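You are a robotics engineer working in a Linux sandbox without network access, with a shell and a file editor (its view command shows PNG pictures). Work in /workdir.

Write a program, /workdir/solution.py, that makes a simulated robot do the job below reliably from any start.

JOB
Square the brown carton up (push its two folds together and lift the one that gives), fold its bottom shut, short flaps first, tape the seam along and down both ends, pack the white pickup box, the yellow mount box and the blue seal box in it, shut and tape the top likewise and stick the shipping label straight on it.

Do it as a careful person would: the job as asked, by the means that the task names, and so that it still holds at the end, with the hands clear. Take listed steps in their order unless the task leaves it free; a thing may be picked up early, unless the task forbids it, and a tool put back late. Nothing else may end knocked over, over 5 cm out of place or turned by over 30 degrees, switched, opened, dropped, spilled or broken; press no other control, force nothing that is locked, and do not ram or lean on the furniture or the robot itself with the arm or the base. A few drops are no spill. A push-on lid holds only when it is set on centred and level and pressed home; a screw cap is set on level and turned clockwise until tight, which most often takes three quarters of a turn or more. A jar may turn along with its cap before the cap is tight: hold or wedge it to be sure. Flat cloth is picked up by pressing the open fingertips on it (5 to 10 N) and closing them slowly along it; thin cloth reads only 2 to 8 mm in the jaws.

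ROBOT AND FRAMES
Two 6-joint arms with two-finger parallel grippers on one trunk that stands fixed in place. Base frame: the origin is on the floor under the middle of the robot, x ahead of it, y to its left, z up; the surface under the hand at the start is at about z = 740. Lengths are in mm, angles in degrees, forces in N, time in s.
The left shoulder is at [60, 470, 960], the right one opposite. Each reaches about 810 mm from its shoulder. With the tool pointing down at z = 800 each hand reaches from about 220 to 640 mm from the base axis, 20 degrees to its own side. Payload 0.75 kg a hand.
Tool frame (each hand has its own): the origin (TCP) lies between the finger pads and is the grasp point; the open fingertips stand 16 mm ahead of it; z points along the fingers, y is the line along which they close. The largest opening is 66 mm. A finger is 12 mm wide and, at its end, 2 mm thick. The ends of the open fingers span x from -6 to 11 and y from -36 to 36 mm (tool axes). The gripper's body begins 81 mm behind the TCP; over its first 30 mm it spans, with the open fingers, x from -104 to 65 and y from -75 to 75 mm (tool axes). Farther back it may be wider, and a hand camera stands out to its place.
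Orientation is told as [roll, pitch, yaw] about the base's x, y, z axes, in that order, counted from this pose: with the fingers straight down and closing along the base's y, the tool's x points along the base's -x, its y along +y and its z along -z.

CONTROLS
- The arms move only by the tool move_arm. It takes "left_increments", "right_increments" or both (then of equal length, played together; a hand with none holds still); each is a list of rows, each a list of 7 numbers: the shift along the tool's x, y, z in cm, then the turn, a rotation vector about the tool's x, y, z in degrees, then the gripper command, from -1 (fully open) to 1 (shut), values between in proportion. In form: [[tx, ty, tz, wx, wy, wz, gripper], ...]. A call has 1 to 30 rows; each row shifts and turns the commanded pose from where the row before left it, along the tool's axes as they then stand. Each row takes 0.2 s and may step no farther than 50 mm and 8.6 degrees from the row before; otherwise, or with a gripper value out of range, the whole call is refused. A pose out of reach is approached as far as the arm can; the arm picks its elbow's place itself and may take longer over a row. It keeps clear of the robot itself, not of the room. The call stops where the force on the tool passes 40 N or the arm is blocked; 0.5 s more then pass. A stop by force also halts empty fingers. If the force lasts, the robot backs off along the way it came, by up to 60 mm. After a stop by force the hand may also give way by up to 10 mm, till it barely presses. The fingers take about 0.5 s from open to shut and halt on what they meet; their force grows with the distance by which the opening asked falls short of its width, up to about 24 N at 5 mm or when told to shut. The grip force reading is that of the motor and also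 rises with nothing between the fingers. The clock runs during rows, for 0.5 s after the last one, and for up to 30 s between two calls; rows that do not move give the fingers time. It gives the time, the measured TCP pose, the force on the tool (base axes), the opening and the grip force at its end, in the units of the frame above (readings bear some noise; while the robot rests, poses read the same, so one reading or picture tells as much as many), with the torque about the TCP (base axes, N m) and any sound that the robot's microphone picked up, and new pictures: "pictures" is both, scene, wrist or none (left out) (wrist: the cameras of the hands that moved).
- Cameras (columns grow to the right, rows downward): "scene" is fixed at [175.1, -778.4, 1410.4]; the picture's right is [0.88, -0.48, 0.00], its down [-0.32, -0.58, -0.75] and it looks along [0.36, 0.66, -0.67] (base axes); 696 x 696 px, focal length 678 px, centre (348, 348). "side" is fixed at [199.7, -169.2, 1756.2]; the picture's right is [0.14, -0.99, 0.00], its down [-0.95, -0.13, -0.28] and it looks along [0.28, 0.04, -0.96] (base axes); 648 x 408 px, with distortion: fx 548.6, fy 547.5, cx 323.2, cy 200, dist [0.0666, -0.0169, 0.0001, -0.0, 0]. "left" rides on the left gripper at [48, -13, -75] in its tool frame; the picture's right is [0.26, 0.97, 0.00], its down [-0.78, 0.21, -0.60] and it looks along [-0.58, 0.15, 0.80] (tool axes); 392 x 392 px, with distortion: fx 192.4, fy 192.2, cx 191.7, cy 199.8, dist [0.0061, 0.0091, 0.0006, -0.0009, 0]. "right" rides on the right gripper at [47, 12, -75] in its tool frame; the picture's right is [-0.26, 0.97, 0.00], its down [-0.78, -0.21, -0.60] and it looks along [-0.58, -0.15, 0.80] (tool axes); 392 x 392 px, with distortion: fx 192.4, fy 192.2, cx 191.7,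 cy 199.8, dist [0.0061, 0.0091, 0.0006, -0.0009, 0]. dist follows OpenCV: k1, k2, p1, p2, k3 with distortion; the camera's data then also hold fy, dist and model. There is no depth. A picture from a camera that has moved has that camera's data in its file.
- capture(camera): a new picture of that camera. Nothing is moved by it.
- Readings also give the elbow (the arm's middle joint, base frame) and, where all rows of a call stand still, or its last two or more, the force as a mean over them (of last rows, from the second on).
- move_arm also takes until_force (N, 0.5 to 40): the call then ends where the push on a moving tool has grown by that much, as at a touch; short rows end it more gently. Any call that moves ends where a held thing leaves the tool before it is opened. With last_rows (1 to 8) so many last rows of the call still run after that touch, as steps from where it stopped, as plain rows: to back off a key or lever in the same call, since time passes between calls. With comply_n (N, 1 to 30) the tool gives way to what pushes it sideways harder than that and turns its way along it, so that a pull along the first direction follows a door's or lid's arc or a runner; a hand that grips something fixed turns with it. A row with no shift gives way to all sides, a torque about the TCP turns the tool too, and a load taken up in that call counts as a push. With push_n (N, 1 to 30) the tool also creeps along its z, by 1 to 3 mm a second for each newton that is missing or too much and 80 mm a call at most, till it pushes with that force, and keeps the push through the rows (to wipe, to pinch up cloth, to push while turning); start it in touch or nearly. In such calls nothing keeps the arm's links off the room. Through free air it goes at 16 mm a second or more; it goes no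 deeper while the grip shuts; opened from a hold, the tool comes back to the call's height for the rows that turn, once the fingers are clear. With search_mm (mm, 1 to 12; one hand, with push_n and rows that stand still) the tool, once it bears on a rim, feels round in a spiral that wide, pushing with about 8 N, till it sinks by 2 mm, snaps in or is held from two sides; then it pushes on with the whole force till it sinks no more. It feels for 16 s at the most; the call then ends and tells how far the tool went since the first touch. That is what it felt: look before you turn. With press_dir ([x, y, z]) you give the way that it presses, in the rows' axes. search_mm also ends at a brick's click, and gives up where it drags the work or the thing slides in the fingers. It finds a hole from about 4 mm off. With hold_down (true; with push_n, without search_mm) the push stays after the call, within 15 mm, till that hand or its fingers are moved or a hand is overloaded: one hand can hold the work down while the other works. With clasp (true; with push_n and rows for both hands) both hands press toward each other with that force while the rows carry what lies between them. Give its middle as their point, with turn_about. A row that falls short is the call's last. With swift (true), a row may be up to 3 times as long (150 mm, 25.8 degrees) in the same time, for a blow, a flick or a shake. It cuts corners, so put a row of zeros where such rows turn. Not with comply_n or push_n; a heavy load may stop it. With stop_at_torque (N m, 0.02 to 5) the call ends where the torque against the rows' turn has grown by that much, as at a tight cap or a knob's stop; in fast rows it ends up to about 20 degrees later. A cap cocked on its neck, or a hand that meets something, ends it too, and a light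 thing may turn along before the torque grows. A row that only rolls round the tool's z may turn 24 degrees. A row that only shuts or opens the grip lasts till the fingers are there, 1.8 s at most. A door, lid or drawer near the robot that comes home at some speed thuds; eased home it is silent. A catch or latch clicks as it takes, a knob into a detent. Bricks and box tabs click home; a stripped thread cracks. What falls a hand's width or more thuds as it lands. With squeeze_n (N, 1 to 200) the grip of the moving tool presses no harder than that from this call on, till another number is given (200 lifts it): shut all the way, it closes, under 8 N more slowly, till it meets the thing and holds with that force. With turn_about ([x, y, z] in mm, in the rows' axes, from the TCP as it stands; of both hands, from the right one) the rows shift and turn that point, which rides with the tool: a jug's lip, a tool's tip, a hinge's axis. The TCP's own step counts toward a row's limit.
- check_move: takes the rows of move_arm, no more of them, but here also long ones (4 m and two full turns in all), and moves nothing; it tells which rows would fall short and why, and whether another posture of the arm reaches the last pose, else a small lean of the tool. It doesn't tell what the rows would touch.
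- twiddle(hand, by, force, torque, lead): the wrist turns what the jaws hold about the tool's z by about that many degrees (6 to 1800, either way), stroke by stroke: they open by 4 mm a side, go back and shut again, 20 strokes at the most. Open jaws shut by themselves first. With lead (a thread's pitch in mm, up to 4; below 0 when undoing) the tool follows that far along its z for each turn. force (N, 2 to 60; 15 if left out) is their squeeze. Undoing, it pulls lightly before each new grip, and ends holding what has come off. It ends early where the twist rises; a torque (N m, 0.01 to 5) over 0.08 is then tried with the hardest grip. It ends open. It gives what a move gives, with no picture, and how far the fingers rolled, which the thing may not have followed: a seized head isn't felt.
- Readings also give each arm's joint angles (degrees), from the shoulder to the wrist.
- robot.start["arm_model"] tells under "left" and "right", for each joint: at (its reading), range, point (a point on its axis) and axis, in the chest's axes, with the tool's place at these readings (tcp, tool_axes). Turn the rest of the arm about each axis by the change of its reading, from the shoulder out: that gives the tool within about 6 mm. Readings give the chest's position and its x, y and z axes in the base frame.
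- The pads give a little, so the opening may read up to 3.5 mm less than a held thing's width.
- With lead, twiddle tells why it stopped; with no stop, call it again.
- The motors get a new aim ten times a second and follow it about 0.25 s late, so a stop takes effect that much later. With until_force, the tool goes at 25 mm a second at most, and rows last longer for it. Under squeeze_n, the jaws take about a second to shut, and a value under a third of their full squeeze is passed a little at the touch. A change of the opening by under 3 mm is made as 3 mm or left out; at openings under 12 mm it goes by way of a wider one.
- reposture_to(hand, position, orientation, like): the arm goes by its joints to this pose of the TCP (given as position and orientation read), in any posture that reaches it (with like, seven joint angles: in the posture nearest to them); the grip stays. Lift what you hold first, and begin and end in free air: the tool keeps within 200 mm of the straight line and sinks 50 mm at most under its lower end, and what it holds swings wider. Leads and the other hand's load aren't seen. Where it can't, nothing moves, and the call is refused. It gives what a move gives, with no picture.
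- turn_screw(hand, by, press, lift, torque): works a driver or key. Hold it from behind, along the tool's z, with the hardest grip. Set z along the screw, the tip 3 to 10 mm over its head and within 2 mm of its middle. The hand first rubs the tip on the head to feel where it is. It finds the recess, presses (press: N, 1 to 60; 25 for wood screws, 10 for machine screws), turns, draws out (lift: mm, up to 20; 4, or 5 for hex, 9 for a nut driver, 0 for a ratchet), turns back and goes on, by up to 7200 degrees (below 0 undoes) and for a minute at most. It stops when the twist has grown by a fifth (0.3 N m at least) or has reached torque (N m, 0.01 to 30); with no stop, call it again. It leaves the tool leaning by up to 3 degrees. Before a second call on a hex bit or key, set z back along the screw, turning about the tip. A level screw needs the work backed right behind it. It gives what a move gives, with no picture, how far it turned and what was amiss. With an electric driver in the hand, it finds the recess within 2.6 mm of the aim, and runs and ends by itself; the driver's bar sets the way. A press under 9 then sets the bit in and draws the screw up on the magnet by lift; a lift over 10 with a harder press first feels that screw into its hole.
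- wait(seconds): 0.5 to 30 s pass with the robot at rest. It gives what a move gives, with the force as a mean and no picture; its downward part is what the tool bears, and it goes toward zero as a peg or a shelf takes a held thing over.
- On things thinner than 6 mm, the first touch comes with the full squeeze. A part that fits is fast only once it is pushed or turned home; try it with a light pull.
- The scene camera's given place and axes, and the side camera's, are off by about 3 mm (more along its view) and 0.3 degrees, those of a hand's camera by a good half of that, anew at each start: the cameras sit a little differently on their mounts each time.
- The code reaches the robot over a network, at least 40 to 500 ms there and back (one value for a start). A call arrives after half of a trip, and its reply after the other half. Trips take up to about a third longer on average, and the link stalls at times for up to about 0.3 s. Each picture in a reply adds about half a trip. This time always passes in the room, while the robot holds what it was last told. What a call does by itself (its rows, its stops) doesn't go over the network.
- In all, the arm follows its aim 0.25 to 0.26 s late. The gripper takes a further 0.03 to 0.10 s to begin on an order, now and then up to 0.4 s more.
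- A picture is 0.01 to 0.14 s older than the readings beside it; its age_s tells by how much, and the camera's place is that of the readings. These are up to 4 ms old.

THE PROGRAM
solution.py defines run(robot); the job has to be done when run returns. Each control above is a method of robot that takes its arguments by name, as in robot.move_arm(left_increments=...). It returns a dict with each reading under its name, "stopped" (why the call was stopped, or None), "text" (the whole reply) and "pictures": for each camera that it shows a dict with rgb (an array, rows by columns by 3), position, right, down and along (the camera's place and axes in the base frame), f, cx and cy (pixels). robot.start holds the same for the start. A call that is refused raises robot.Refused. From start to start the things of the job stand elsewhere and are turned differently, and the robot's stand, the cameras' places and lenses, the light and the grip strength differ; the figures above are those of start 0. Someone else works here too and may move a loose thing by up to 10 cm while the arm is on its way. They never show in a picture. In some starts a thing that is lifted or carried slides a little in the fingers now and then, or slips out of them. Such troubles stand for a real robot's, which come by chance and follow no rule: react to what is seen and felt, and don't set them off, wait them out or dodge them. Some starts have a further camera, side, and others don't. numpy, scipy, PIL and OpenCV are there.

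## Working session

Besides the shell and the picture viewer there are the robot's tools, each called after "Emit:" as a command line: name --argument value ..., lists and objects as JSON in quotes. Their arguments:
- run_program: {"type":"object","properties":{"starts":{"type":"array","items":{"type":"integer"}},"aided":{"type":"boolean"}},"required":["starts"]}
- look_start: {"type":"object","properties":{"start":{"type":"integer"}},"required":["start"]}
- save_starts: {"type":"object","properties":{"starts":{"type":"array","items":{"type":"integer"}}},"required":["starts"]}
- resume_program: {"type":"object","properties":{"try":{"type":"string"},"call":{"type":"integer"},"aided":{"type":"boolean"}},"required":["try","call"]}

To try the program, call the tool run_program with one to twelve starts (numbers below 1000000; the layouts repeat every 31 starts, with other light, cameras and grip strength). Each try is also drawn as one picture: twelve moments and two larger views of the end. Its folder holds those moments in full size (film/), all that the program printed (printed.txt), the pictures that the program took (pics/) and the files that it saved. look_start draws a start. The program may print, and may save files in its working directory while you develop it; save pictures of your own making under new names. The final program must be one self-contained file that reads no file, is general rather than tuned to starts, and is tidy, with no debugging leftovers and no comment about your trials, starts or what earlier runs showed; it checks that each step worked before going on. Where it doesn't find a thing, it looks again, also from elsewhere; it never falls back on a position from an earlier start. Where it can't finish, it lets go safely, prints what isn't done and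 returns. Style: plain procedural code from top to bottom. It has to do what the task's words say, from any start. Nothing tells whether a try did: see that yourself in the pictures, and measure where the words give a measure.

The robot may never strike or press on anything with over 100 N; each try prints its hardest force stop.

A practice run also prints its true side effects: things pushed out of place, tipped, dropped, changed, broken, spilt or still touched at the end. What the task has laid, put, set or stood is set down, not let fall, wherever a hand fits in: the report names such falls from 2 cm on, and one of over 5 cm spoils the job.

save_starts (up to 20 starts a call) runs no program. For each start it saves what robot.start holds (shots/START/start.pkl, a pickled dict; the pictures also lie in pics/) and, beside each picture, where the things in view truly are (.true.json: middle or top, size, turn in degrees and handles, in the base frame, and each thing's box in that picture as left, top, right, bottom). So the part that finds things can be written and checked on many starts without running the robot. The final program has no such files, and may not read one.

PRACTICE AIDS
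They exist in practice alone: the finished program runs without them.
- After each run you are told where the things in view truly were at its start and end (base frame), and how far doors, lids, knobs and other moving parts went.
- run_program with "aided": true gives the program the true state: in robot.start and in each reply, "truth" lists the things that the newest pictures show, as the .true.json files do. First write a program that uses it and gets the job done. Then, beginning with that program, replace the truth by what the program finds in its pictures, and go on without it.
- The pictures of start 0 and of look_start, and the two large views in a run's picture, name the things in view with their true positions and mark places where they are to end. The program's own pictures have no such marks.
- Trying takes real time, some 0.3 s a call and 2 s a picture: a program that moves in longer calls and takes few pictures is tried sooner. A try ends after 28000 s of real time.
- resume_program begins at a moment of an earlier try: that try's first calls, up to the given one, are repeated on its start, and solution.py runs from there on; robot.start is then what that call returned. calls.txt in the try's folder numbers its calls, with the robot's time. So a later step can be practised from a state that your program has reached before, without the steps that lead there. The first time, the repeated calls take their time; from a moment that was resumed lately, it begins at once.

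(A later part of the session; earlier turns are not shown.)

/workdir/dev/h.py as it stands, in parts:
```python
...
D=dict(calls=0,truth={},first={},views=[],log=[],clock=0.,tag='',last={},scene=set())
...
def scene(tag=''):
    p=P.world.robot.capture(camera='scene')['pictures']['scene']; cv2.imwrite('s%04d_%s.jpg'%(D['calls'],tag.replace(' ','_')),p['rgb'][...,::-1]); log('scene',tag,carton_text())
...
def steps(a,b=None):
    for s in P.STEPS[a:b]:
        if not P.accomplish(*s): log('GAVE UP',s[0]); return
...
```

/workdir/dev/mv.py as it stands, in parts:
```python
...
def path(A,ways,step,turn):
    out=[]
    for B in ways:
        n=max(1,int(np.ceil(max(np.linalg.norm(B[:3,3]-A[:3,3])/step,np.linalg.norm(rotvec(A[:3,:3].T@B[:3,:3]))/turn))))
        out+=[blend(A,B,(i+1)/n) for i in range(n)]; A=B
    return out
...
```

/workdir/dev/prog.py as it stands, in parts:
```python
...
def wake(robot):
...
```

```bash
cd /workdir; cat dev/p/5_erect.py dev/p/6_flaps.py
```

```text
# ---------------------------------------------------------------- erecting the carton

ACROSS = -90.0  # the carton's yaw when its long walls face the robot


def carton_views():
    carton, views = things[CARTON], []
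    middle = carton.frame[:3, 3]
    for side in sorted(SIDES, key=lambda side: -np.abs(joints_aimed(side) - REST).max()):
        tilt = 15 if carton.skew < 15 else 45
        views.append(look_at(side, middle, tilt, bearing(middle - SHOULDER[side]), 290, -10))
        rest(side)
    return views


def overlap(views, state):
    """The share of the carton's picture in that state, and of the brown round it, that is both."""
    both = either = 0
    for view in views:
        shape = paint(view, camera_of(view), corners(solids_of(state)))
        seen = (cv2.dilate(shape, np.ones((41, 41), np.uint8)) > 0) & (view.hidden == 0)
        card, shape = brown(view)[seen] > 0.3, shape[seen] > 0
        both, either = both + (card & shape).sum(), either + (card | shape).sum()
    return both / max(either, 3000)


def moved(state, shift):
    return SimpleNamespace(**{**vars(state), "place": state.place + shift})


def fit_carton(views, state):
    """Fits the carton's place, its skew and its bent flaps to the views, from a state on. Gives the merit and the new state."""
    bent = [flap for flap, angle in state.flaps.items() if angle < 75]

    def fitted(values):
        flaps = {**state.flaps, **dict(zip(bent, values[4:]))}
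        return SimpleNamespace(place=values[:3], upright=state.upright, skew=values[3], flaps=flaps)

    values, support, _ = fit_shape(views, brown, lambda values: solids_of(fitted(values)),
                                   [*state.place, state.skew, *map(state.flaps.get, bent)],
                                   np.array([15, 15, 5, 3 if state.upright else 8] + [6] * len(bent)))
    return overlap(views, fitted(values)) + support / 4, fitted(values)


def measure_carton(in_doubt=False):
    """Finds the carton anew with both hands' cameras, in the state that it should be in, or else in another one."""
    carton, views = things[CARTON], carton_views()
    states = [carton_state(), *carton.others]

    def best(starts):
        results = [fit_carton(views, start) for start in starts]
        return max(results, key=lambda result: result[0] + 0.03 * (result[1].upright == carton.upright))

    def sought(state):
        shifts = product(range(-90, 91, 30), range(-90, 91, 30), range(-40, 41, 20))
        return max((moved(state, shift) for shift in shifts), key=lambda start: overlap(views[:2], start))

    merit, state = best(states if in_doubt else states[:1])
    if merit < 1.04:
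        merit, state = best([*states, *map(sought, states)])
    if merit < 0.96:
        views += second_survey()
        merit, state = best([state, *states, *map(sought, states)])
    note(CARTON, [*state.place, state.skew, *(a for a in state.flaps.values() if a < 75)], merit)
    if merit < 0.9:
        raise Trouble("the carton is not as expected")
    carton.upright, carton.skew, carton.flaps = state.upright, max(state.skew, FLAT), state.flaps
    carton.others, world.doubtful = [], []
    set_carton(state.place)


def pressing_flat(place, sides, lead):
    """Open fingertips on the flat carton; the hands stand side by side when it has turned by `lead` more."""
    frame, spacing = on_table(*place) @ pose(orientation=rz(lead)), 98 * (len(sides) - 1)
    return {side: eased(side, frame @ leaning((SIGN[side] * spacing, -spacing / 4, 3.4 * CARD), 0, 90 + 20 * SIGN[side]))
            for side in sides}


def drag(start, end, sides, lead):
    """Slides the flat carton over the table under the pressing fingertips."""
    stage = pressing_flat(start, sides, lead)
    jaws(sides, OPEN)
    bring({side: over(side, tool, 45) for side, tool in stage.items()})
    go(raised(stage, 12), step=12)
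    lags = {side: (tool_aimed(side)[:3, 3] - tool_now(side)[:3, 3]) * (1, 1, 0) for side in sides}
    count = int(max(norm((end - start)[:2]) / 25, abs(end[2] - start[2]) / 10)) + 1
    for share in (0, *shares(count), 1, 1):
        stage = pressing_flat(start + (end - start) * share, sides, lead)
        move({side: pushing(side, shifted(stage[side], lags[side]), -5.5 * Z) for side in sides}, step=9)
        for side in sides:
            lag = lags[side] + 0.7 * (apply(stage[side], TIP) - apply(tool_now(side), TIP)) * (1, 1, 0)
            lags[side] = lag / max(1, norm(lag) / 45)
    move({side: pushing(side, tool_now(side), -4 * Z) for side in sides}, step=12)
    move({side: over(side, tool_now(side), 50) for side in sides}, step=15)
    set_carton(end)


def next_drag(start, goal, but=()):
    """The stroke that takes the flat carton nearest to its goal, of those that have room."""
    solids, edges, choice = obstacles([CARTON, "table", "stand", *but]), wire(FLAT_SHAPE[::3] + FLAT_SHAPE[1::3], 40), []
    turn = np.clip(goal[2] - start[2], -35, 35)
    for along, sideways, turning, sides in product((1, 0.5, 0), (1, 0.5, 0), (1, 0.5, 0), (SIDES, [RIGHT], [LEFT])):
        end = start + np.array([along, sideways, 0]) * (goal - start) + (0, 0, turning * turn)
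        if (len(sides) == 2 or not turning) and norm((end - start) * (1, 1, 4)) > 8:
            choice.append((norm((goal - end) * (1, 1, 4)) + 20 * (len(sides) == 1), end, sides))
    for _, end, sides in sorted(choice, key=lambda entry: entry[0]):
        places, lead = np.linspace(start, end, 4), ACROSS - (start[2] + end[2]) / 2
        stages = [pressing_flat(place, sides, lead) for place in places]
        if (max(abs(tool[2, 2] + 1) for stage in stages for tool in stage.values()) < 1 - cos(12)
                and min(gap(apply(on_table(*place), edges), solids) for place in places[1:]) > 3
                and room_for(stages, [CARTON, "table", *but]) > 10):
            return end, sides, lead
    raise Trouble("the flat carton cannot be slid into place")


def slide_into_place():
    for _ in range(9):
        measure_carton()
        start = place_of(things[CARTON].frame)
        start[2] = ACROSS + wrap(start[2] - ACROSS)
        if (np.abs(world.flat_place - start) < (12, 15, 5)).all():
            return
        drag(start, *next_drag(start, world.flat_place))
    raise Trouble("the flat carton does not follow the fingers")


def left_fold(place, skew):
    """The frame on the table under the fold at the left end of the front wall."""
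    return on_table(*place) @ pose(-(LONG + SHORT * cos(skew)) / 2 * X)


def at_left_fold(fold, x, z):
    return fold @ leaning((x - 3, 0, z), 50, 0, 90, at=TIP - 2 * Y)


def at_right_fold(fold, x, z):
    return fold @ leaning((x + 8.5, -world.dodge, z), 46, 180 - world.dodge, at=TIP_EDGE)


def push_folds_together(force):
    """Squeezes the flat carton between its two folds, lifts the right one and swings it up, sliding it to the middle."""
    fold, width = left_fold(place_of(things[CARTON].frame), FLAT), LONG + SHORT
    slide, floor = np.clip(fold[1, 3] - 85, 0, 120), dict.fromkeys(SIDES, 0)

    def apart_by(out, z):
        return {LEFT: at_left_fold(fold, -out, z), RIGHT: at_right_fold(fold, width + out, z)}

    def squeeze(x, z, push, press=0, slid=0):
        """Gives the distance between the fingertips that this leads to."""
        left = at_left_fold(fold, slid, floor[LEFT] + 5 * (slid > 0))
        right = at_right_fold(fold, x + slid, floor[RIGHT] + z)
        move({LEFT: pushing(LEFT, left, push * fold[:3, 0] + (2 * fold[:3, 0] if slid > 0 else -2.5 * Z)),
              RIGHT: pushing(RIGHT, right, -push * fold[:3, 0] - press * Z)}, step=6)
        tips = [apply(inverse(fold) @ tool_now(side), TIP) for side in SIDES]
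        note("squeeze", push, *tips)
        return norm(tips[1] - tips[0])

    def swing_up(skew, push):
        return squeeze(LONG + SHORT * cos(skew), SHORT * sin(skew) - 8, push, slid=slide * max(skew - 45, 0) / 52)

    jaws(SIDES, 0)
    bring(apart_by(15, 70))
    go(apart_by(10, 12))
    stage = apart_by(7, 0)
    move({side: pushing(side, stage[side], -6 * Z) for side in SIDES}, step=4)
    floor = {side: tool_now(side)[2, 3] - stage[side][2, 3] for side in SIDES}
    note("floor", *floor.values())
    for push in (force, force + 3):
        span = [squeeze(width + 2 * out, 0, part * push, 2.5, -out) for out, part in ((7, 0), (0, 0.25), (0, 0.6), (0, 1))][-1]
        squeeze(width, 5, push)
        squeeze(width, 15, push)
        given = span - [swing_up(skew, part * push) for skew, part in ((14, 0.75), (22, 0.5), (32, 0.3))][-1]
        if given > 5:
            break
        squeeze(width, 10, 8)
    if 5 < given < 24:
        for skew, push in ((45, 4), (48, 4), (60, 3), (75, 2), (88, 2), (97, 2)):
            swing_up(skew, push)
        move(*({RIGHT: at_right_fold(fold, slide + LONG + out, z)} for out, z in ((15, 150), (45, 165), (60, 200))), step=6)
        things[CARTON].skew = 38.0
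        set_carton(place_of(fold @ pose((slide + (LONG + SHORT * cos(38)) / 2) * X)))
    else:
        move({side: tool_now(side) for side in SIDES}, step=6)
        withdraw([RIGHT], 70 * Z + 20 * fold[:3, 0])
    withdraw([LEFT], 22 * Z - 20 * fold[:3, 0])
    withdraw([LEFT], 95 * Z - 50 * fold[:3, 0])


def overbend():
    """Swings the walls well past square, so that they spring back to square."""
    carton = things[CARTON]
    fold, start = left_fold(place_of(carton.frame), carton.skew), min(carton.skew, 85)

    def fork(skew, tilt=18, inward=58, lift=0, push=0, press=0):
        corner = np.array([LONG + 6 + SHORT * cos(skew) - inward, 0, 2 * CARD + SHORT * sin(skew) + lift])
        tool = fold @ leaning(corner, tilt, 180, 90, at=np.array([0, OPEN / 2 + 1, TIP[2]]))
        return {RIGHT: pushing(RIGHT, eased(RIGHT, tool), -push * fold[:3, 0] - press * Z)}

    jaws([LEFT], 0)
    jaws([RIGHT], OPEN)
    bring({LEFT: at_left_fold(fold, -35, 40), **fork(start, 32, 35, 60)})
    go({LEFT: at_left_fold(fold, -12, 10)})
    move({LEFT: pushing(LEFT, at_left_fold(fold, -4, 2), 2 * fold[:3, 0])}, step=5)
    move(fork(start, 32, 35, 8), step=8)
    move(*(fork(skew, 32, 50, 5, 3) for skew in np.linspace(start + 2, 90, 6)), step=8)
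    move(fork(92, push=3, press=7), step=8)
    move({LEFT: at_left_fold(fold, -30, 15)}, {LEFT: at_left_fold(fold, -150, 200)}, step=20)
    rest(LEFT)
    move(*(fork(skew, tilt, 58 - (skew - 90) / 5, push=2, press=6) for skew, tilt in ((110, 18), (125, 15), (139, 11))), step=8)
    note("overbent", apply(inverse(fold) @ tool_now(RIGHT), TIP))
    move(*(fork(skew, tilt, 50, lift) for skew, tilt, lift in ((135, 14, 12), (120, 24, 16), (100, 30, 20), (80, 30, 25))), step=8)
    withdraw([RIGHT], 90 * Z + 50 * fold[:3, 0])
    carton.skew = 85.0
    set_carton(place_of(fold @ pose((LONG + SHORT * cos(85)) / 2 * X)))


def square_up():
    carton = things[CARTON]
    for force in (22, 22, 23, 24, 24, 24):
        if carton.skew > 64:
            return
        if carton.skew < 15:
            slide_into_place()
        foresee(*({"skew": skew} for skew in (FLAT, 20, 55, 75)))
        if carton.skew < 15:
            push_folds_together(force)
        else:
            overbend()
        measure_carton(in_doubt=True)
    raise Trouble("the carton does not stay square")


def stand_up():
    """Takes the lying carton by the short flaps of its open end, pulls it square and stands it on its far end."""
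    carton = things[CARTON]
    if carton.upright:
        return
    square_up()
    start = carton.frame
    end = carton_frame((*world.spot, ACROSS), True, carton.solids)
    edge = np.array([0, end[2, 3] - TABLE, -SHORT / 2 - CARD])

    def pinch(frame, tilt=45, back=0, skew=91):
        wall = np.array([cos(skew), 0, sin(skew)])
        way = sin(tilt) * Y - cos(tilt) * wall
        middle = OPEN_END * (HINGE["left"] + FLAP - 15) * Y - 5 * wall - back * way
        return {side: frame @ aimed(middle + SIGN[side] * (LONG / 2 * X + CARD / 2 * np.cross(Y, wall)), way,
                                    np.cross(wall, Y), PAD) for side in SIDES}

    def tipped(angle):
        return end @ turned(rx(angle), edge)

    def carried(share):
        frame = blend(start, tipped(25), share)
        frame = shifted(frame, (TABLE - apply(frame, edge)[2] + min(15, 60 * share)) * Z)
        return pinch(frame, skew=np.interp(share, (0, 0.5), (carton.skew, 91)))

    foresee({"upright": True, "skew": 89.0, "place": place_of(end)})
    jaws(SIDES, 36)
    bring(raised(pinch(start, 45, 75, carton.skew), 50))
    move(pinch(start, 45, 75, carton.skew))
    go(pinch(start, 45, 35, carton.skew))
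    go(pinch(start, 45, 0, carton.skew), step=12)
    if not grip(SIDES, CARD, 10):
        raise Trouble("a short flap is not between the fingers")
    move(*map(carried, shares(12)), step=20, turn=8)
    move(pinch(tipped(25)), step=8)
    jaws(SIDES, 0, 3)
    move(*(raised(pinch(tipped(angle), 70 - angle), -5) for angle in (16, 8, 0)), step=8, pause=2)
    jaws(SIDES, 33)
    move({side: eased(side, shifted(tool, (-10, 0, 45)), 2) for side, tool in pinch(end, 85).items()})
    carton.upright, carton.skew = True, 89.0
    set_carton(place_of(end))
    measure_carton()
    if not carton.upright:
        raise Trouble("the carton does not stand")


# ---------------------------------------------------------------- turning the carton and shutting its flaps

SLANTED = -135.0  # the carton's yaw for taping
FRONT, BACK = ("front", OPEN_END), ("back", OPEN_END)
SHORT_FLAPS = ("left", OPEN_END), ("right", OPEN_END)


def seam_frame(frame=None):
    """The frame on the open end of the standing carton, level with the hinges; x runs along the seam to the left."""
    return (things[CARTON].frame if frame is None else frame) @ pose(OPEN_END * HINGE["front"] * Y, rx(90) @ rz(180))


def bend(flaps):
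    things[CARTON].flaps.update(flaps)
    set_carton()


def swing(goal):
    """Slides the standing carton to an x, y and yaw, with the fingers astride two opposite upright edges."""
    carton = things[CARTON]
    start = place_of(carton.frame)
    start[2] = goal[2] + wrap(start[2] - goal[2])
    corner = np.array([LONG + SHORT * cos(carton.skew), SHORT * sin(carton.skew), 0]) / 2 + (CARD, CARD, 0)
    squeeze, at = 1 + 2 * (is_shut(OPEN_END) + is_shut(FAR_END)) + len(world.packed), TIP - 6 * X

    def finger(side, share, lean, out, push=0):
        frame, inward = on_table(*start + (goal - start) * share) @ pose(62 * Z, rz(180)), SIGN[side] * unit((1, 1, 0))
        tool = frame @ aimed((21 - out) * inward - SIGN[side] * corner, cos(lean) * inward - sin(lean) * Z,
                             np.cross(Z, inward), at)
        return pushing(side, eased(side, tool, 8), SIGN[side] * push * frame[:3, :3] @ unit(corner), at)

    def astride(share, out=0, push=0):
        return {side: finger(side, share, leans[side], out, push) for side in SIDES}

    def room(side, lean):
        return min(20, room_for([{side: finger(side, share, lean, 45)} for share in (0, 1)], [CARTON]))

    leans = {side: max(choice, key=lambda lean: room(side, lean)) for side, choice in ((LEFT, (34, 42, 26)), (RIGHT, (56, 48)))}
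    foresee({"place": goal})
    jaws(SIDES, 42)
    bring({side: over(side, tool, 50) for side, tool in astride(0, 45).items()}, *map(astride, np.linspace(0, 1, 7)))
    go(astride(0, 35), astride(0, 14), step=15)
    move(astride(0), astride(0, push=squeeze), step=6)
    move(*(astride(share, push=squeeze) for share in shares(int(norm((goal - start) * (1, 1, 3)) / 15) + 1)), step=15, pause=2)
    move(astride(1), astride(1, 35), step=8)
    withdraw(SIDES, 60 * Z)
    set_carton(goal)
    measure_carton()


def turn_to(yaw, spot=None):
    goal = np.array([*(world.spot if spot is None else spot), yaw])
    for attempt in range(4):
        if (np.abs(wrap(goal - place_of(things[CARTON].frame))) < np.array([25, 18, 6]) + 2 * attempt).all():
            return
        swing(goal)
    raise Trouble("the carton does not follow the hands")


def on_short_flap(angle, y, reach=50, off=0):
    """A point on the outside of the left short flap, in the seam's frame."""
    return apply(pose((LONG / 2, y, -CARD), ry(-angle)), (4.5 + off, 0, reach))


def on_long_flap(way, x, angle, reach, off=0):
    """A point on the outside of the front (way 1) or back flap, in the seam's frame, and the flap's inward normal."""
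    flap = pose((x, way * SHORT / 2, 0), rx(way * angle))
    return apply(flap, (0, way * (4.5 + off), reach)), -way * flap[:3, 1]


def straddle(point, tilt, roll=0, press=0):
    """The front fingertips are at the point, mirrored for the right hand; rolling raises the other fingers."""
    stage, seam = {}, seam_frame()
    for side in SIDES:
        way = SIGN[side]
        orientation = axes((way * sin(tilt), 0, -cos(tilt)), -way * Y) @ rz(-way * roll)
        finger = np.array([0, -way * (arms[side].jaws / 2 + 1), TIP[2]])
        stage[side] = pushing(side, seam @ pose(point * (-way, 1, 1) - orientation @ finger, orientation), -press * Z, finger)
    return stage


def fold_short_flaps():
    """Folds both short flaps in, beyond level; they spring half way back."""
    def centred(angle, off=0):
        return straddle(on_short_flap(angle, OPEN / 2 + 1, 58 if angle < 25 else 55, off),
                        np.clip(84 - angle, 45, 64 if is_shut(FAR_END) else 84))

    for _ in range(3):
        start = min(things[CARTON].flaps.get(flap, 0) for flap in SHORT_FLAPS)
        if start > 35:
            return
        turn_to(ACROSS)
        foresee_flaps(*(dict(zip(SHORT_FLAPS, angles)) for angles in product((start, 52.0), repeat=2)))
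        jaws(SIDES, OPEN)
        bring(centred(start, 40))
        go(centred(start, 12), step=20)
        move(*map(centred, np.linspace(start, 110, 23)), step=8)
        move(*map(centred, (90, 60, 40)), raised(centred(40), 50))
        bend(dict.fromkeys(SHORT_FLAPS, 52.0))
        measure_carton()
    raise Trouble("the short flaps do not stay bent")


def start_back_flap():
    """Bends the back flap over the short ones, far enough for it to keep them down.

    It jams against short flaps that stand up. So one finger of each hand keeps a short flap down,
    while the hand rolls about that finger and the other one shuts on the back flap.
    """
    def on_short(angle, roll=0, press=0, y=-23):
        return straddle(on_short_flap(angle, y, 30), 54, roll, press)

    turn_to(ACROSS)
    wide = -23 + FLAP * sin(min(things[CARTON].flaps.get(BACK, 0), 0))
    foresee_flaps({BACK: 15.0}, {**dict.fromkeys(SHORT_FLAPS, 85.0), BACK: 32.0})
    jaws(SIDES, OPEN)
    bring(raised(on_short(30, y=wide), 70))
    go(raised(on_short(30, y=wide), 5), on_short(30), step=15)
    move(*(on_short(angle, 0, (angle - 30) / 6) for angle in range(40, 91, 10)), step=8)
    move(*(on_short(92, roll, 13) for roll in range(10, 71, 10)), step=10, turn=2.6)
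    note("rolled", *(apply(inverse(seam_frame()) @ tool_now(side), TIP) for side in SIDES))
    for opening, press in ((56, 13), (46, 13), (36, 13), (28, 13), (22, 13), (40, 10), (OPEN, 5)):
        for arm in arms.values():
            arm.jaws = opening
        move(on_short(92, 70, press))
        if opening == 22:
            note("back flap", *(apply(inverse(seam_frame()) @ tool_now(side), TIP) for side in SIDES))
    stage = on_short(85, 70)
    move(stage, *({side: tool @ pose(-back * Z) for side, tool in stage.items()} for back in (20, 70)), step=12)
    bend({**dict.fromkeys(SHORT_FLAPS, 85.0), BACK: 32.0})
    measure_carton()
    if things[CARTON].flaps.get(BACK, 0) < 26:
        raise Trouble("the back flap does not stay bent")


def pinch_front_flap():
    """Takes the upright front flap with the left hand, and gives that hand's pose in the seam's frame."""
    seam, angle = seam_frame(), things[CARTON].flaps.get(FRONT, 0)
    hold = pose(SHORT / 2 * Y, rx(angle)) @ aimed(np.array([-35, CARD / 2, 55]), (-0.1, -0.1, -1), -Y, PAD)
    jaws([LEFT], 46)
    travel(LEFT, eased(LEFT, seam @ hold @ pose(-55 * Z), 4))
    go({LEFT: eased(LEFT, seam @ hold @ pose(-35 * Z), 4)})
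    move({LEFT: seam @ hold}, step=12)
    if not grip([LEFT], CARD, 15):
        raise Trouble("the front flap is not between the fingers")
    return hold


def fork_at(seam, point, towards=55, tilt=45, finger=0):
    return seam @ leaning(np.array(point, float), tilt, towards, at=TIP_EDGE + finger * Y)


def shut_long_flaps():
    """Turns the carton for taping and folds its long flaps; the right hand stays on them."""
    carton = things[CARTON]
    pinched = carton.flaps.get(FRONT, 0) < 20
    if world.packed or not pinched:
        turn_to(SLANTED)
    rest(RIGHT)
    foresee({"place": np.array([*world.spot, SLANTED])})
    if pinched:
        hold, start = pinch_front_flap(), seam_frame()
        if not world.packed:
            set_carton((*world.spot, SLANTED))
            move(*({LEFT: shifted(blend(start, seam_frame(), share) @ hold, 6 * Z)} for share in np.linspace(0, 1, 10)),
                 {LEFT: shifted(seam_frame() @ hold, -4 * Z)}, turn=4, step=12)
        set_carton(place_of(tool_now(LEFT) @ inverse(hold) @ pose(orientation=rz(180))))
    seam = seam_frame()
    foresee_flaps({BACK: 45.0}, {BACK: 45.0, FRONT: 20.0}, {BACK: 45.0, FRONT: 45.0})

    def back_flap(angle, off=0, push=0, brace=0):
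        point, inward = on_long_flap(-1, 25, angle, 55, off)
        return {RIGHT: pushing(RIGHT, fork_at(seam, point, finger=OPEN / 2), seam[:3, :3] @ (push * inward + brace * Y))}

    def front_flap(angle, off=0, push=0, reach=64):
        point, inward = on_long_flap(1, -15, angle, reach, off)
        return {LEFT: pushing(LEFT, seam @ leaning(point, 52, -90, at=TIP[2] * Z), push * seam[:3, :3] @ inward)}

    start = carton.flaps[BACK] - 2
    jaws([RIGHT], OPEN)
    travel(RIGHT, over(RIGHT, back_flap(start, 25)[RIGHT], 35))
    go(back_flap(start, 15))
    move(*(back_flap(angle, push=min(6, (angle - start) / 5)) for angle in np.linspace(start, 85, 7)),
         back_flap(90, push=17), step=10, turn=3)
    note("back flap down", apply(inverse(seam) @ tool_now(RIGHT), TIP), apply(inverse(seam) @ back_flap(90)[RIGHT], TIP))
    if not near(back_flap(90), 18):
        raise Trouble("the back flap does not go down")
    bend({BACK: 90.0})
    start = carton.flaps.get(FRONT, 0)
    if pinched:
        jaws([LEFT], 33)
        withdraw([LEFT], -50 * tool_aimed(LEFT)[:3, 2])
    jaws([LEFT], 0)
    travel(LEFT, over(LEFT, front_flap(start, 25)[LEFT], 40))
    go(front_flap(start, 10), step=15)
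    move(*({**front_flap(angle, push=6), **back_flap(90, push=17, brace=6 * cos(angle))}
           for angle in np.linspace(start, 60, 6)[1:]), step=7, turn=3)
    move({**front_flap(75, push=6, reach=58), **back_flap(90, push=13)},
         {**front_flap(90, push=12, reach=52), **back_flap(90, push=13)}, step=8, turn=3)
    bend({FRONT: 90.0})
    heights = [apply(inverse(seam) @ tool_now(side), TIP) for side in SIDES]
    note("long flaps", *heights)
    if max(height[2] for height in heights) > 20:
        raise Trouble("the long flaps do not go down")
    move({RIGHT: fork_at(seam, (55, -39, 8))}, {RIGHT: pushing(RIGHT, fork_at(seam, (55, 0, 8)), 3 * seam[:3, 1])},
         {RIGHT: pushing(RIGHT, fork_at(seam, (55, 0, CARD)), -14 * Z)}, step=8)
    move(*({LEFT: seam @ leaning(np.array(point), 52, -90)} for point in ((-15, 26, 20), (-25, 90, 60))), step=15)
    note("held", apply(inverse(seam) @ tool_now(RIGHT), TIP_EDGE))


def hold_shut_carton():
    turn_to(SLANTED)
    foresee_flaps({BACK: 45.0, FRONT: 45.0})
    seam = seam_frame()
    jaws([RIGHT], OPEN)
    travel(RIGHT, fork_at(seam, (55, 0, 60)))
    go({RIGHT: fork_at(seam, (55, 0, 20))})
    move({RIGHT: pushing(RIGHT, fork_at(seam, (55, 0, CARD)), -14 * Z)}, step=8)
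```

```bash
cd /workdir; cat dev/h.py; cat > solution.py <<'E'
import sys; sys.path.insert(0,'/workdir/dev')
from h import *
@guard
def run(robot):
    D['scene']={P.CARTON,'held','packed','peeled','laid','tape'}
    P.wake(robot); steps(0); scene('end')
E
cp solution.py /tmp/full.py; rm -rf /tmp/p_086; cp -r dev/p /tmp/p_086
```

```text
# dev harness: taps the robot, logs, keeps views and truth, checkpoints
import os; os.environ['OMP_NUM_THREADS']=os.environ['OPENBLAS_NUM_THREADS']='1'
import sys,os,pickle,time,traceback,copy,glob,numpy as np,cv2
cv2.setNumThreads(1)
sys.path.insert(0,'/workdir/dev')
import prog as P, lay
from scipy.spatial.transform import Rotation as Rot
np.set_printoptions(suppress=True,precision=0,linewidth=250)
D=dict(calls=0,truth={},first={},views=[],log=[],clock=0.,tag='',last={},scene=set())
def fmt(x):
    if isinstance(x,(float,np.floating)): return '%.2f'%x if abs(x)<1.5 else '%.0f'%x
    if isinstance(x,(np.ndarray,tuple,list)): return '['+' '.join('%.0f'%v if not isinstance(v,str) else v for v in np.ravel(x))+']'
    return str(x)
def log(*a):
    with open('log.txt','a') as f: f.write('%d %.0f '%(D['calls'],D['clock'])+' '.join(map(fmt,a))+'\n')
def _say(t):
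    tb=sys.exc_info()[2]; log('SAY',t,str([(x.name,x.lineno) for x in traceback.extract_tb(tb) if x.name!='g'][1:]) if tb else '')
    if tb: scene('trouble')
P.say=_say
class Tap:
    def __init__(s,r): s.r=r; s.start=r.start; s.Refused=r.Refused; s.see(r.start)
    def see(s,r):
        D['clock']=r.get('clock',D['clock'])
        if r.get('truth') and (r.get('pictures') or not D['last']):
            D['last']={t['name']:t for t in r['truth']}; D['truth'].update(D['last'])
            if D['tag'] in('','find_things'):
                for k,t in D['last'].items(): D['first'].setdefault(k,t)
    def __getattr__(s,n):
        def f(**k):
            r=getattr(s.r,n)(**k); D['calls']+=1; s.see(r)
            D['log'].append((D['calls'],n,D['tag'],{a:b for a,b in r.items() if a not in('pictures','text','truth')},{s:a.sent.copy() for s,a in P.arms.items()}))
            if r.get('stopped'): log('STOP',r['stopped'][:100])
            if r.get('heard') and 'rip' not in str(r['heard']): log('heard',str(r['heard'])[:60])
            return r
        return f
def true_carton(t=None):
    t=t or D['last']; X,Y,Z=np.eye(3); th=next((t['brown carton %s wall'%n]['now'] for n in('left','right') if 'brown carton %s wall'%n in t),87)
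    e=np.array([P.cos(th),0,P.sin(th)]); n=np.array([-e[2],0,e[0]]); A=[];B=[]
    for k,m in {'front':-75*e-1.75*Z,'back':75*e+1.75*Z,'left':-110*X+1.75*n,'right':110*X-1.75*n}.items():
        w=t.get('brown carton' if k=='front' else f'brown carton {k} wall')
        if w: A.append(m); B.append(w['centre'])
        for end,s in(('bottom',-1),('top',1)):
            w=t.get(f'brown carton {k} {end} flap')
            if w and 'pivot' in w: A.append(m+s*Y*P.HINGE[k]); B.append(w['pivot'])
    if len(A)<3: return None,th
    A=np.array(A);B=np.array(B,float); R=Rot.align_vectors(B-B.mean(0),A-A.mean(0))[0].as_matrix(); return P.pose(B.mean(0)-R@A.mean(0),R),th
def carton_text():
    K,th=true_carton(); t=D['last']
    return 'true '+(fmt(P.place_of(K))+' z%.0f'%K[2,3] if K is not None else '')+' sk%.0f '%th+' '.join(n[13]+n.split()[3][0].upper()+'%.0f'%v['now'] for n,v in sorted(t.items(),key=lambda x:x[0].split()[::-1]) if 'flap' in n and 'now' in v and abs(v['now'])>1.5)
def scene(tag=''):
    p=P.world.robot.capture(camera='scene')['pictures']['scene']; cv2.imwrite('s%04d_%s.jpg'%(D['calls'],tag.replace(' ','_')),p['rgb'][...,::-1]); log('scene',tag,carton_text())
def note(*a):
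    x=()
    if a[0]==P.CARTON: x=(carton_text(),)
    elif a[0] in lay.NAMES:
        F=lay.frame(D['truth'],a[0])
        if F is not None:
            e=a[1]-P.place_of(F); e[2]=P.wrap(e[2],360 if a[0]==P.GUN else 90 if 'blue' in a[0] else 180); x=('err',e)
    log(*a,*x)
    if a[0] in D['scene']: scene(a[0])
P.note=note
_snap=P.snapshot
def snapshot(side,*a,**k):
    v=_snap(side,*a,**k); w=P.SimpleNamespace(**{k:x for k,x in vars(v).items() if k not in('colour','red','green','blue','hidden')})
    w.truth=D['last']; w.tag=D['tag']; w.call=D['calls']; w.hold=getattr(P.arms[side],'hold',None); w.carton=copy.deepcopy(P.things.get(P.CARTON)); D['views'].append(w); return v
P.snapshot=snapshot
def state(): return dict(arms=P.arms,things=P.things,mounting=P.mounting,world={k:v for k,v in vars(P.world).items() if k!='robot'},calls=D['calls'],truth=D['truth'],first=D['first'])
def wrapf(name):
    f=getattr(P,name)
    def g(*a,**k):
        old,D['tag']=D['tag'],name; log('>>',name,*[x for x in a if isinstance(x,str)]); pickle.dump(state(),open('ck%d.pkl'%D['calls'],'wb'))
        try: return f(*a,**k)
        finally: D['tag']=old
    setattr(P,name,g); P.STEPS[:]=[(s[0],g if s[1] is f else s[1],*s[2:]) for s in P.STEPS]
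for n in 'find_things make_room pick put drag push_folds_together overbend stand_up swing fold_short_flaps start_back_flap shut_long_flaps run_tape tip_over spread_long_flaps pack stick_label put_gun_back free_hands search tape_is_whole hold_shut_carton peel_label lay_label'.split():
    if hasattr(P,n): wrapf(n)
def restore(robot,run,call):
    d=pickle.load(open(glob.glob(f'/workdir/runs/{run}*')[0]+f'/ck{call}.pkl','rb'))
    P.arms.update(d['arms']); P.things.update(d['things']); P.mounting.update(d['mounting']); vars(P.world).update(doubtful=[],label='on its feeder'); vars(P.world).update(d['world']); P.world.robot=robot
    for a in P.arms.values(): vars(a).setdefault('least',-1)
    if P.CARTON in P.things: vars(P.things[P.CARTON]).setdefault('others',[])
    D.update(calls=call,truth=d['truth'],first=d['first'],tag='resumed')
def steps(a,b=None):
    for s in P.STEPS[a:b]:
        if not P.accomplish(*s): log('GAVE UP',s[0]); return
def guard(f):
    def run(robot):
        t=time.time(); r=Tap(robot)
        try: f(r)
        except Exception as e:
            tb=traceback.extract_tb(sys.exc_info()[2]); log('ERROR',str([(x.name,x.lineno) for x in tb[1:] if x.name!='g']),repr(e))
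            try: scene('error')
            except Exception: pass
        log('end, real %.0f s, cpu %.0f'%(time.time()-t,time.process_time())); pickle.dump(dict(state(),views=D['views'],log=D['log']),open('data.pkl','wb'))
    return run
def true_roller():
    """true roller place, lean and roll in the seam's frame (aided, takes a scene picture)"""
    r=P.world.robot.capture(camera='scene'); t={x['name']:x for x in r['truth']}; g=t.get('red tape gun')
    if not g: return ('unseen',)
    K=true_carton(t)[0]; S=P.seam_frame() ; c,h=P.apply(P.inverse(S),[g['centre'],g['handles'][0]])
    G=(P.inverse(S)@P.tool_now('left')@P.arms['left'].hold)[:3,:3]; C,H=np.array([0,0,29.]),np.array([-93,-20,29.])
    zt=P.unit(G[:,2]*(1,1,0))*P.sin(g['tilt'])+P.Z*P.cos(g['tilt'])
    R=Rot.align_vectors([P.unit(h-c),zt],[P.unit(H-C),P.Z],[5,1])[0].as_matrix()
    return 'TRUE',c+R@(P.ROLLER-C),'l%.0f'%P.bearing((-R[2,0],-R[0,0])),'tilt',g['tilt'],'o%.1f'%P.arms['left'].opening,'K',(P.apply(P.inverse(S),K[:3,3])[:2] if K is not None else '')
def watch_roller():
    def n(*a):
        if a[0]=='roller': log('r',a[2],a[4][:9],*true_roller())
        else: note(*a)
    P.note=n
```

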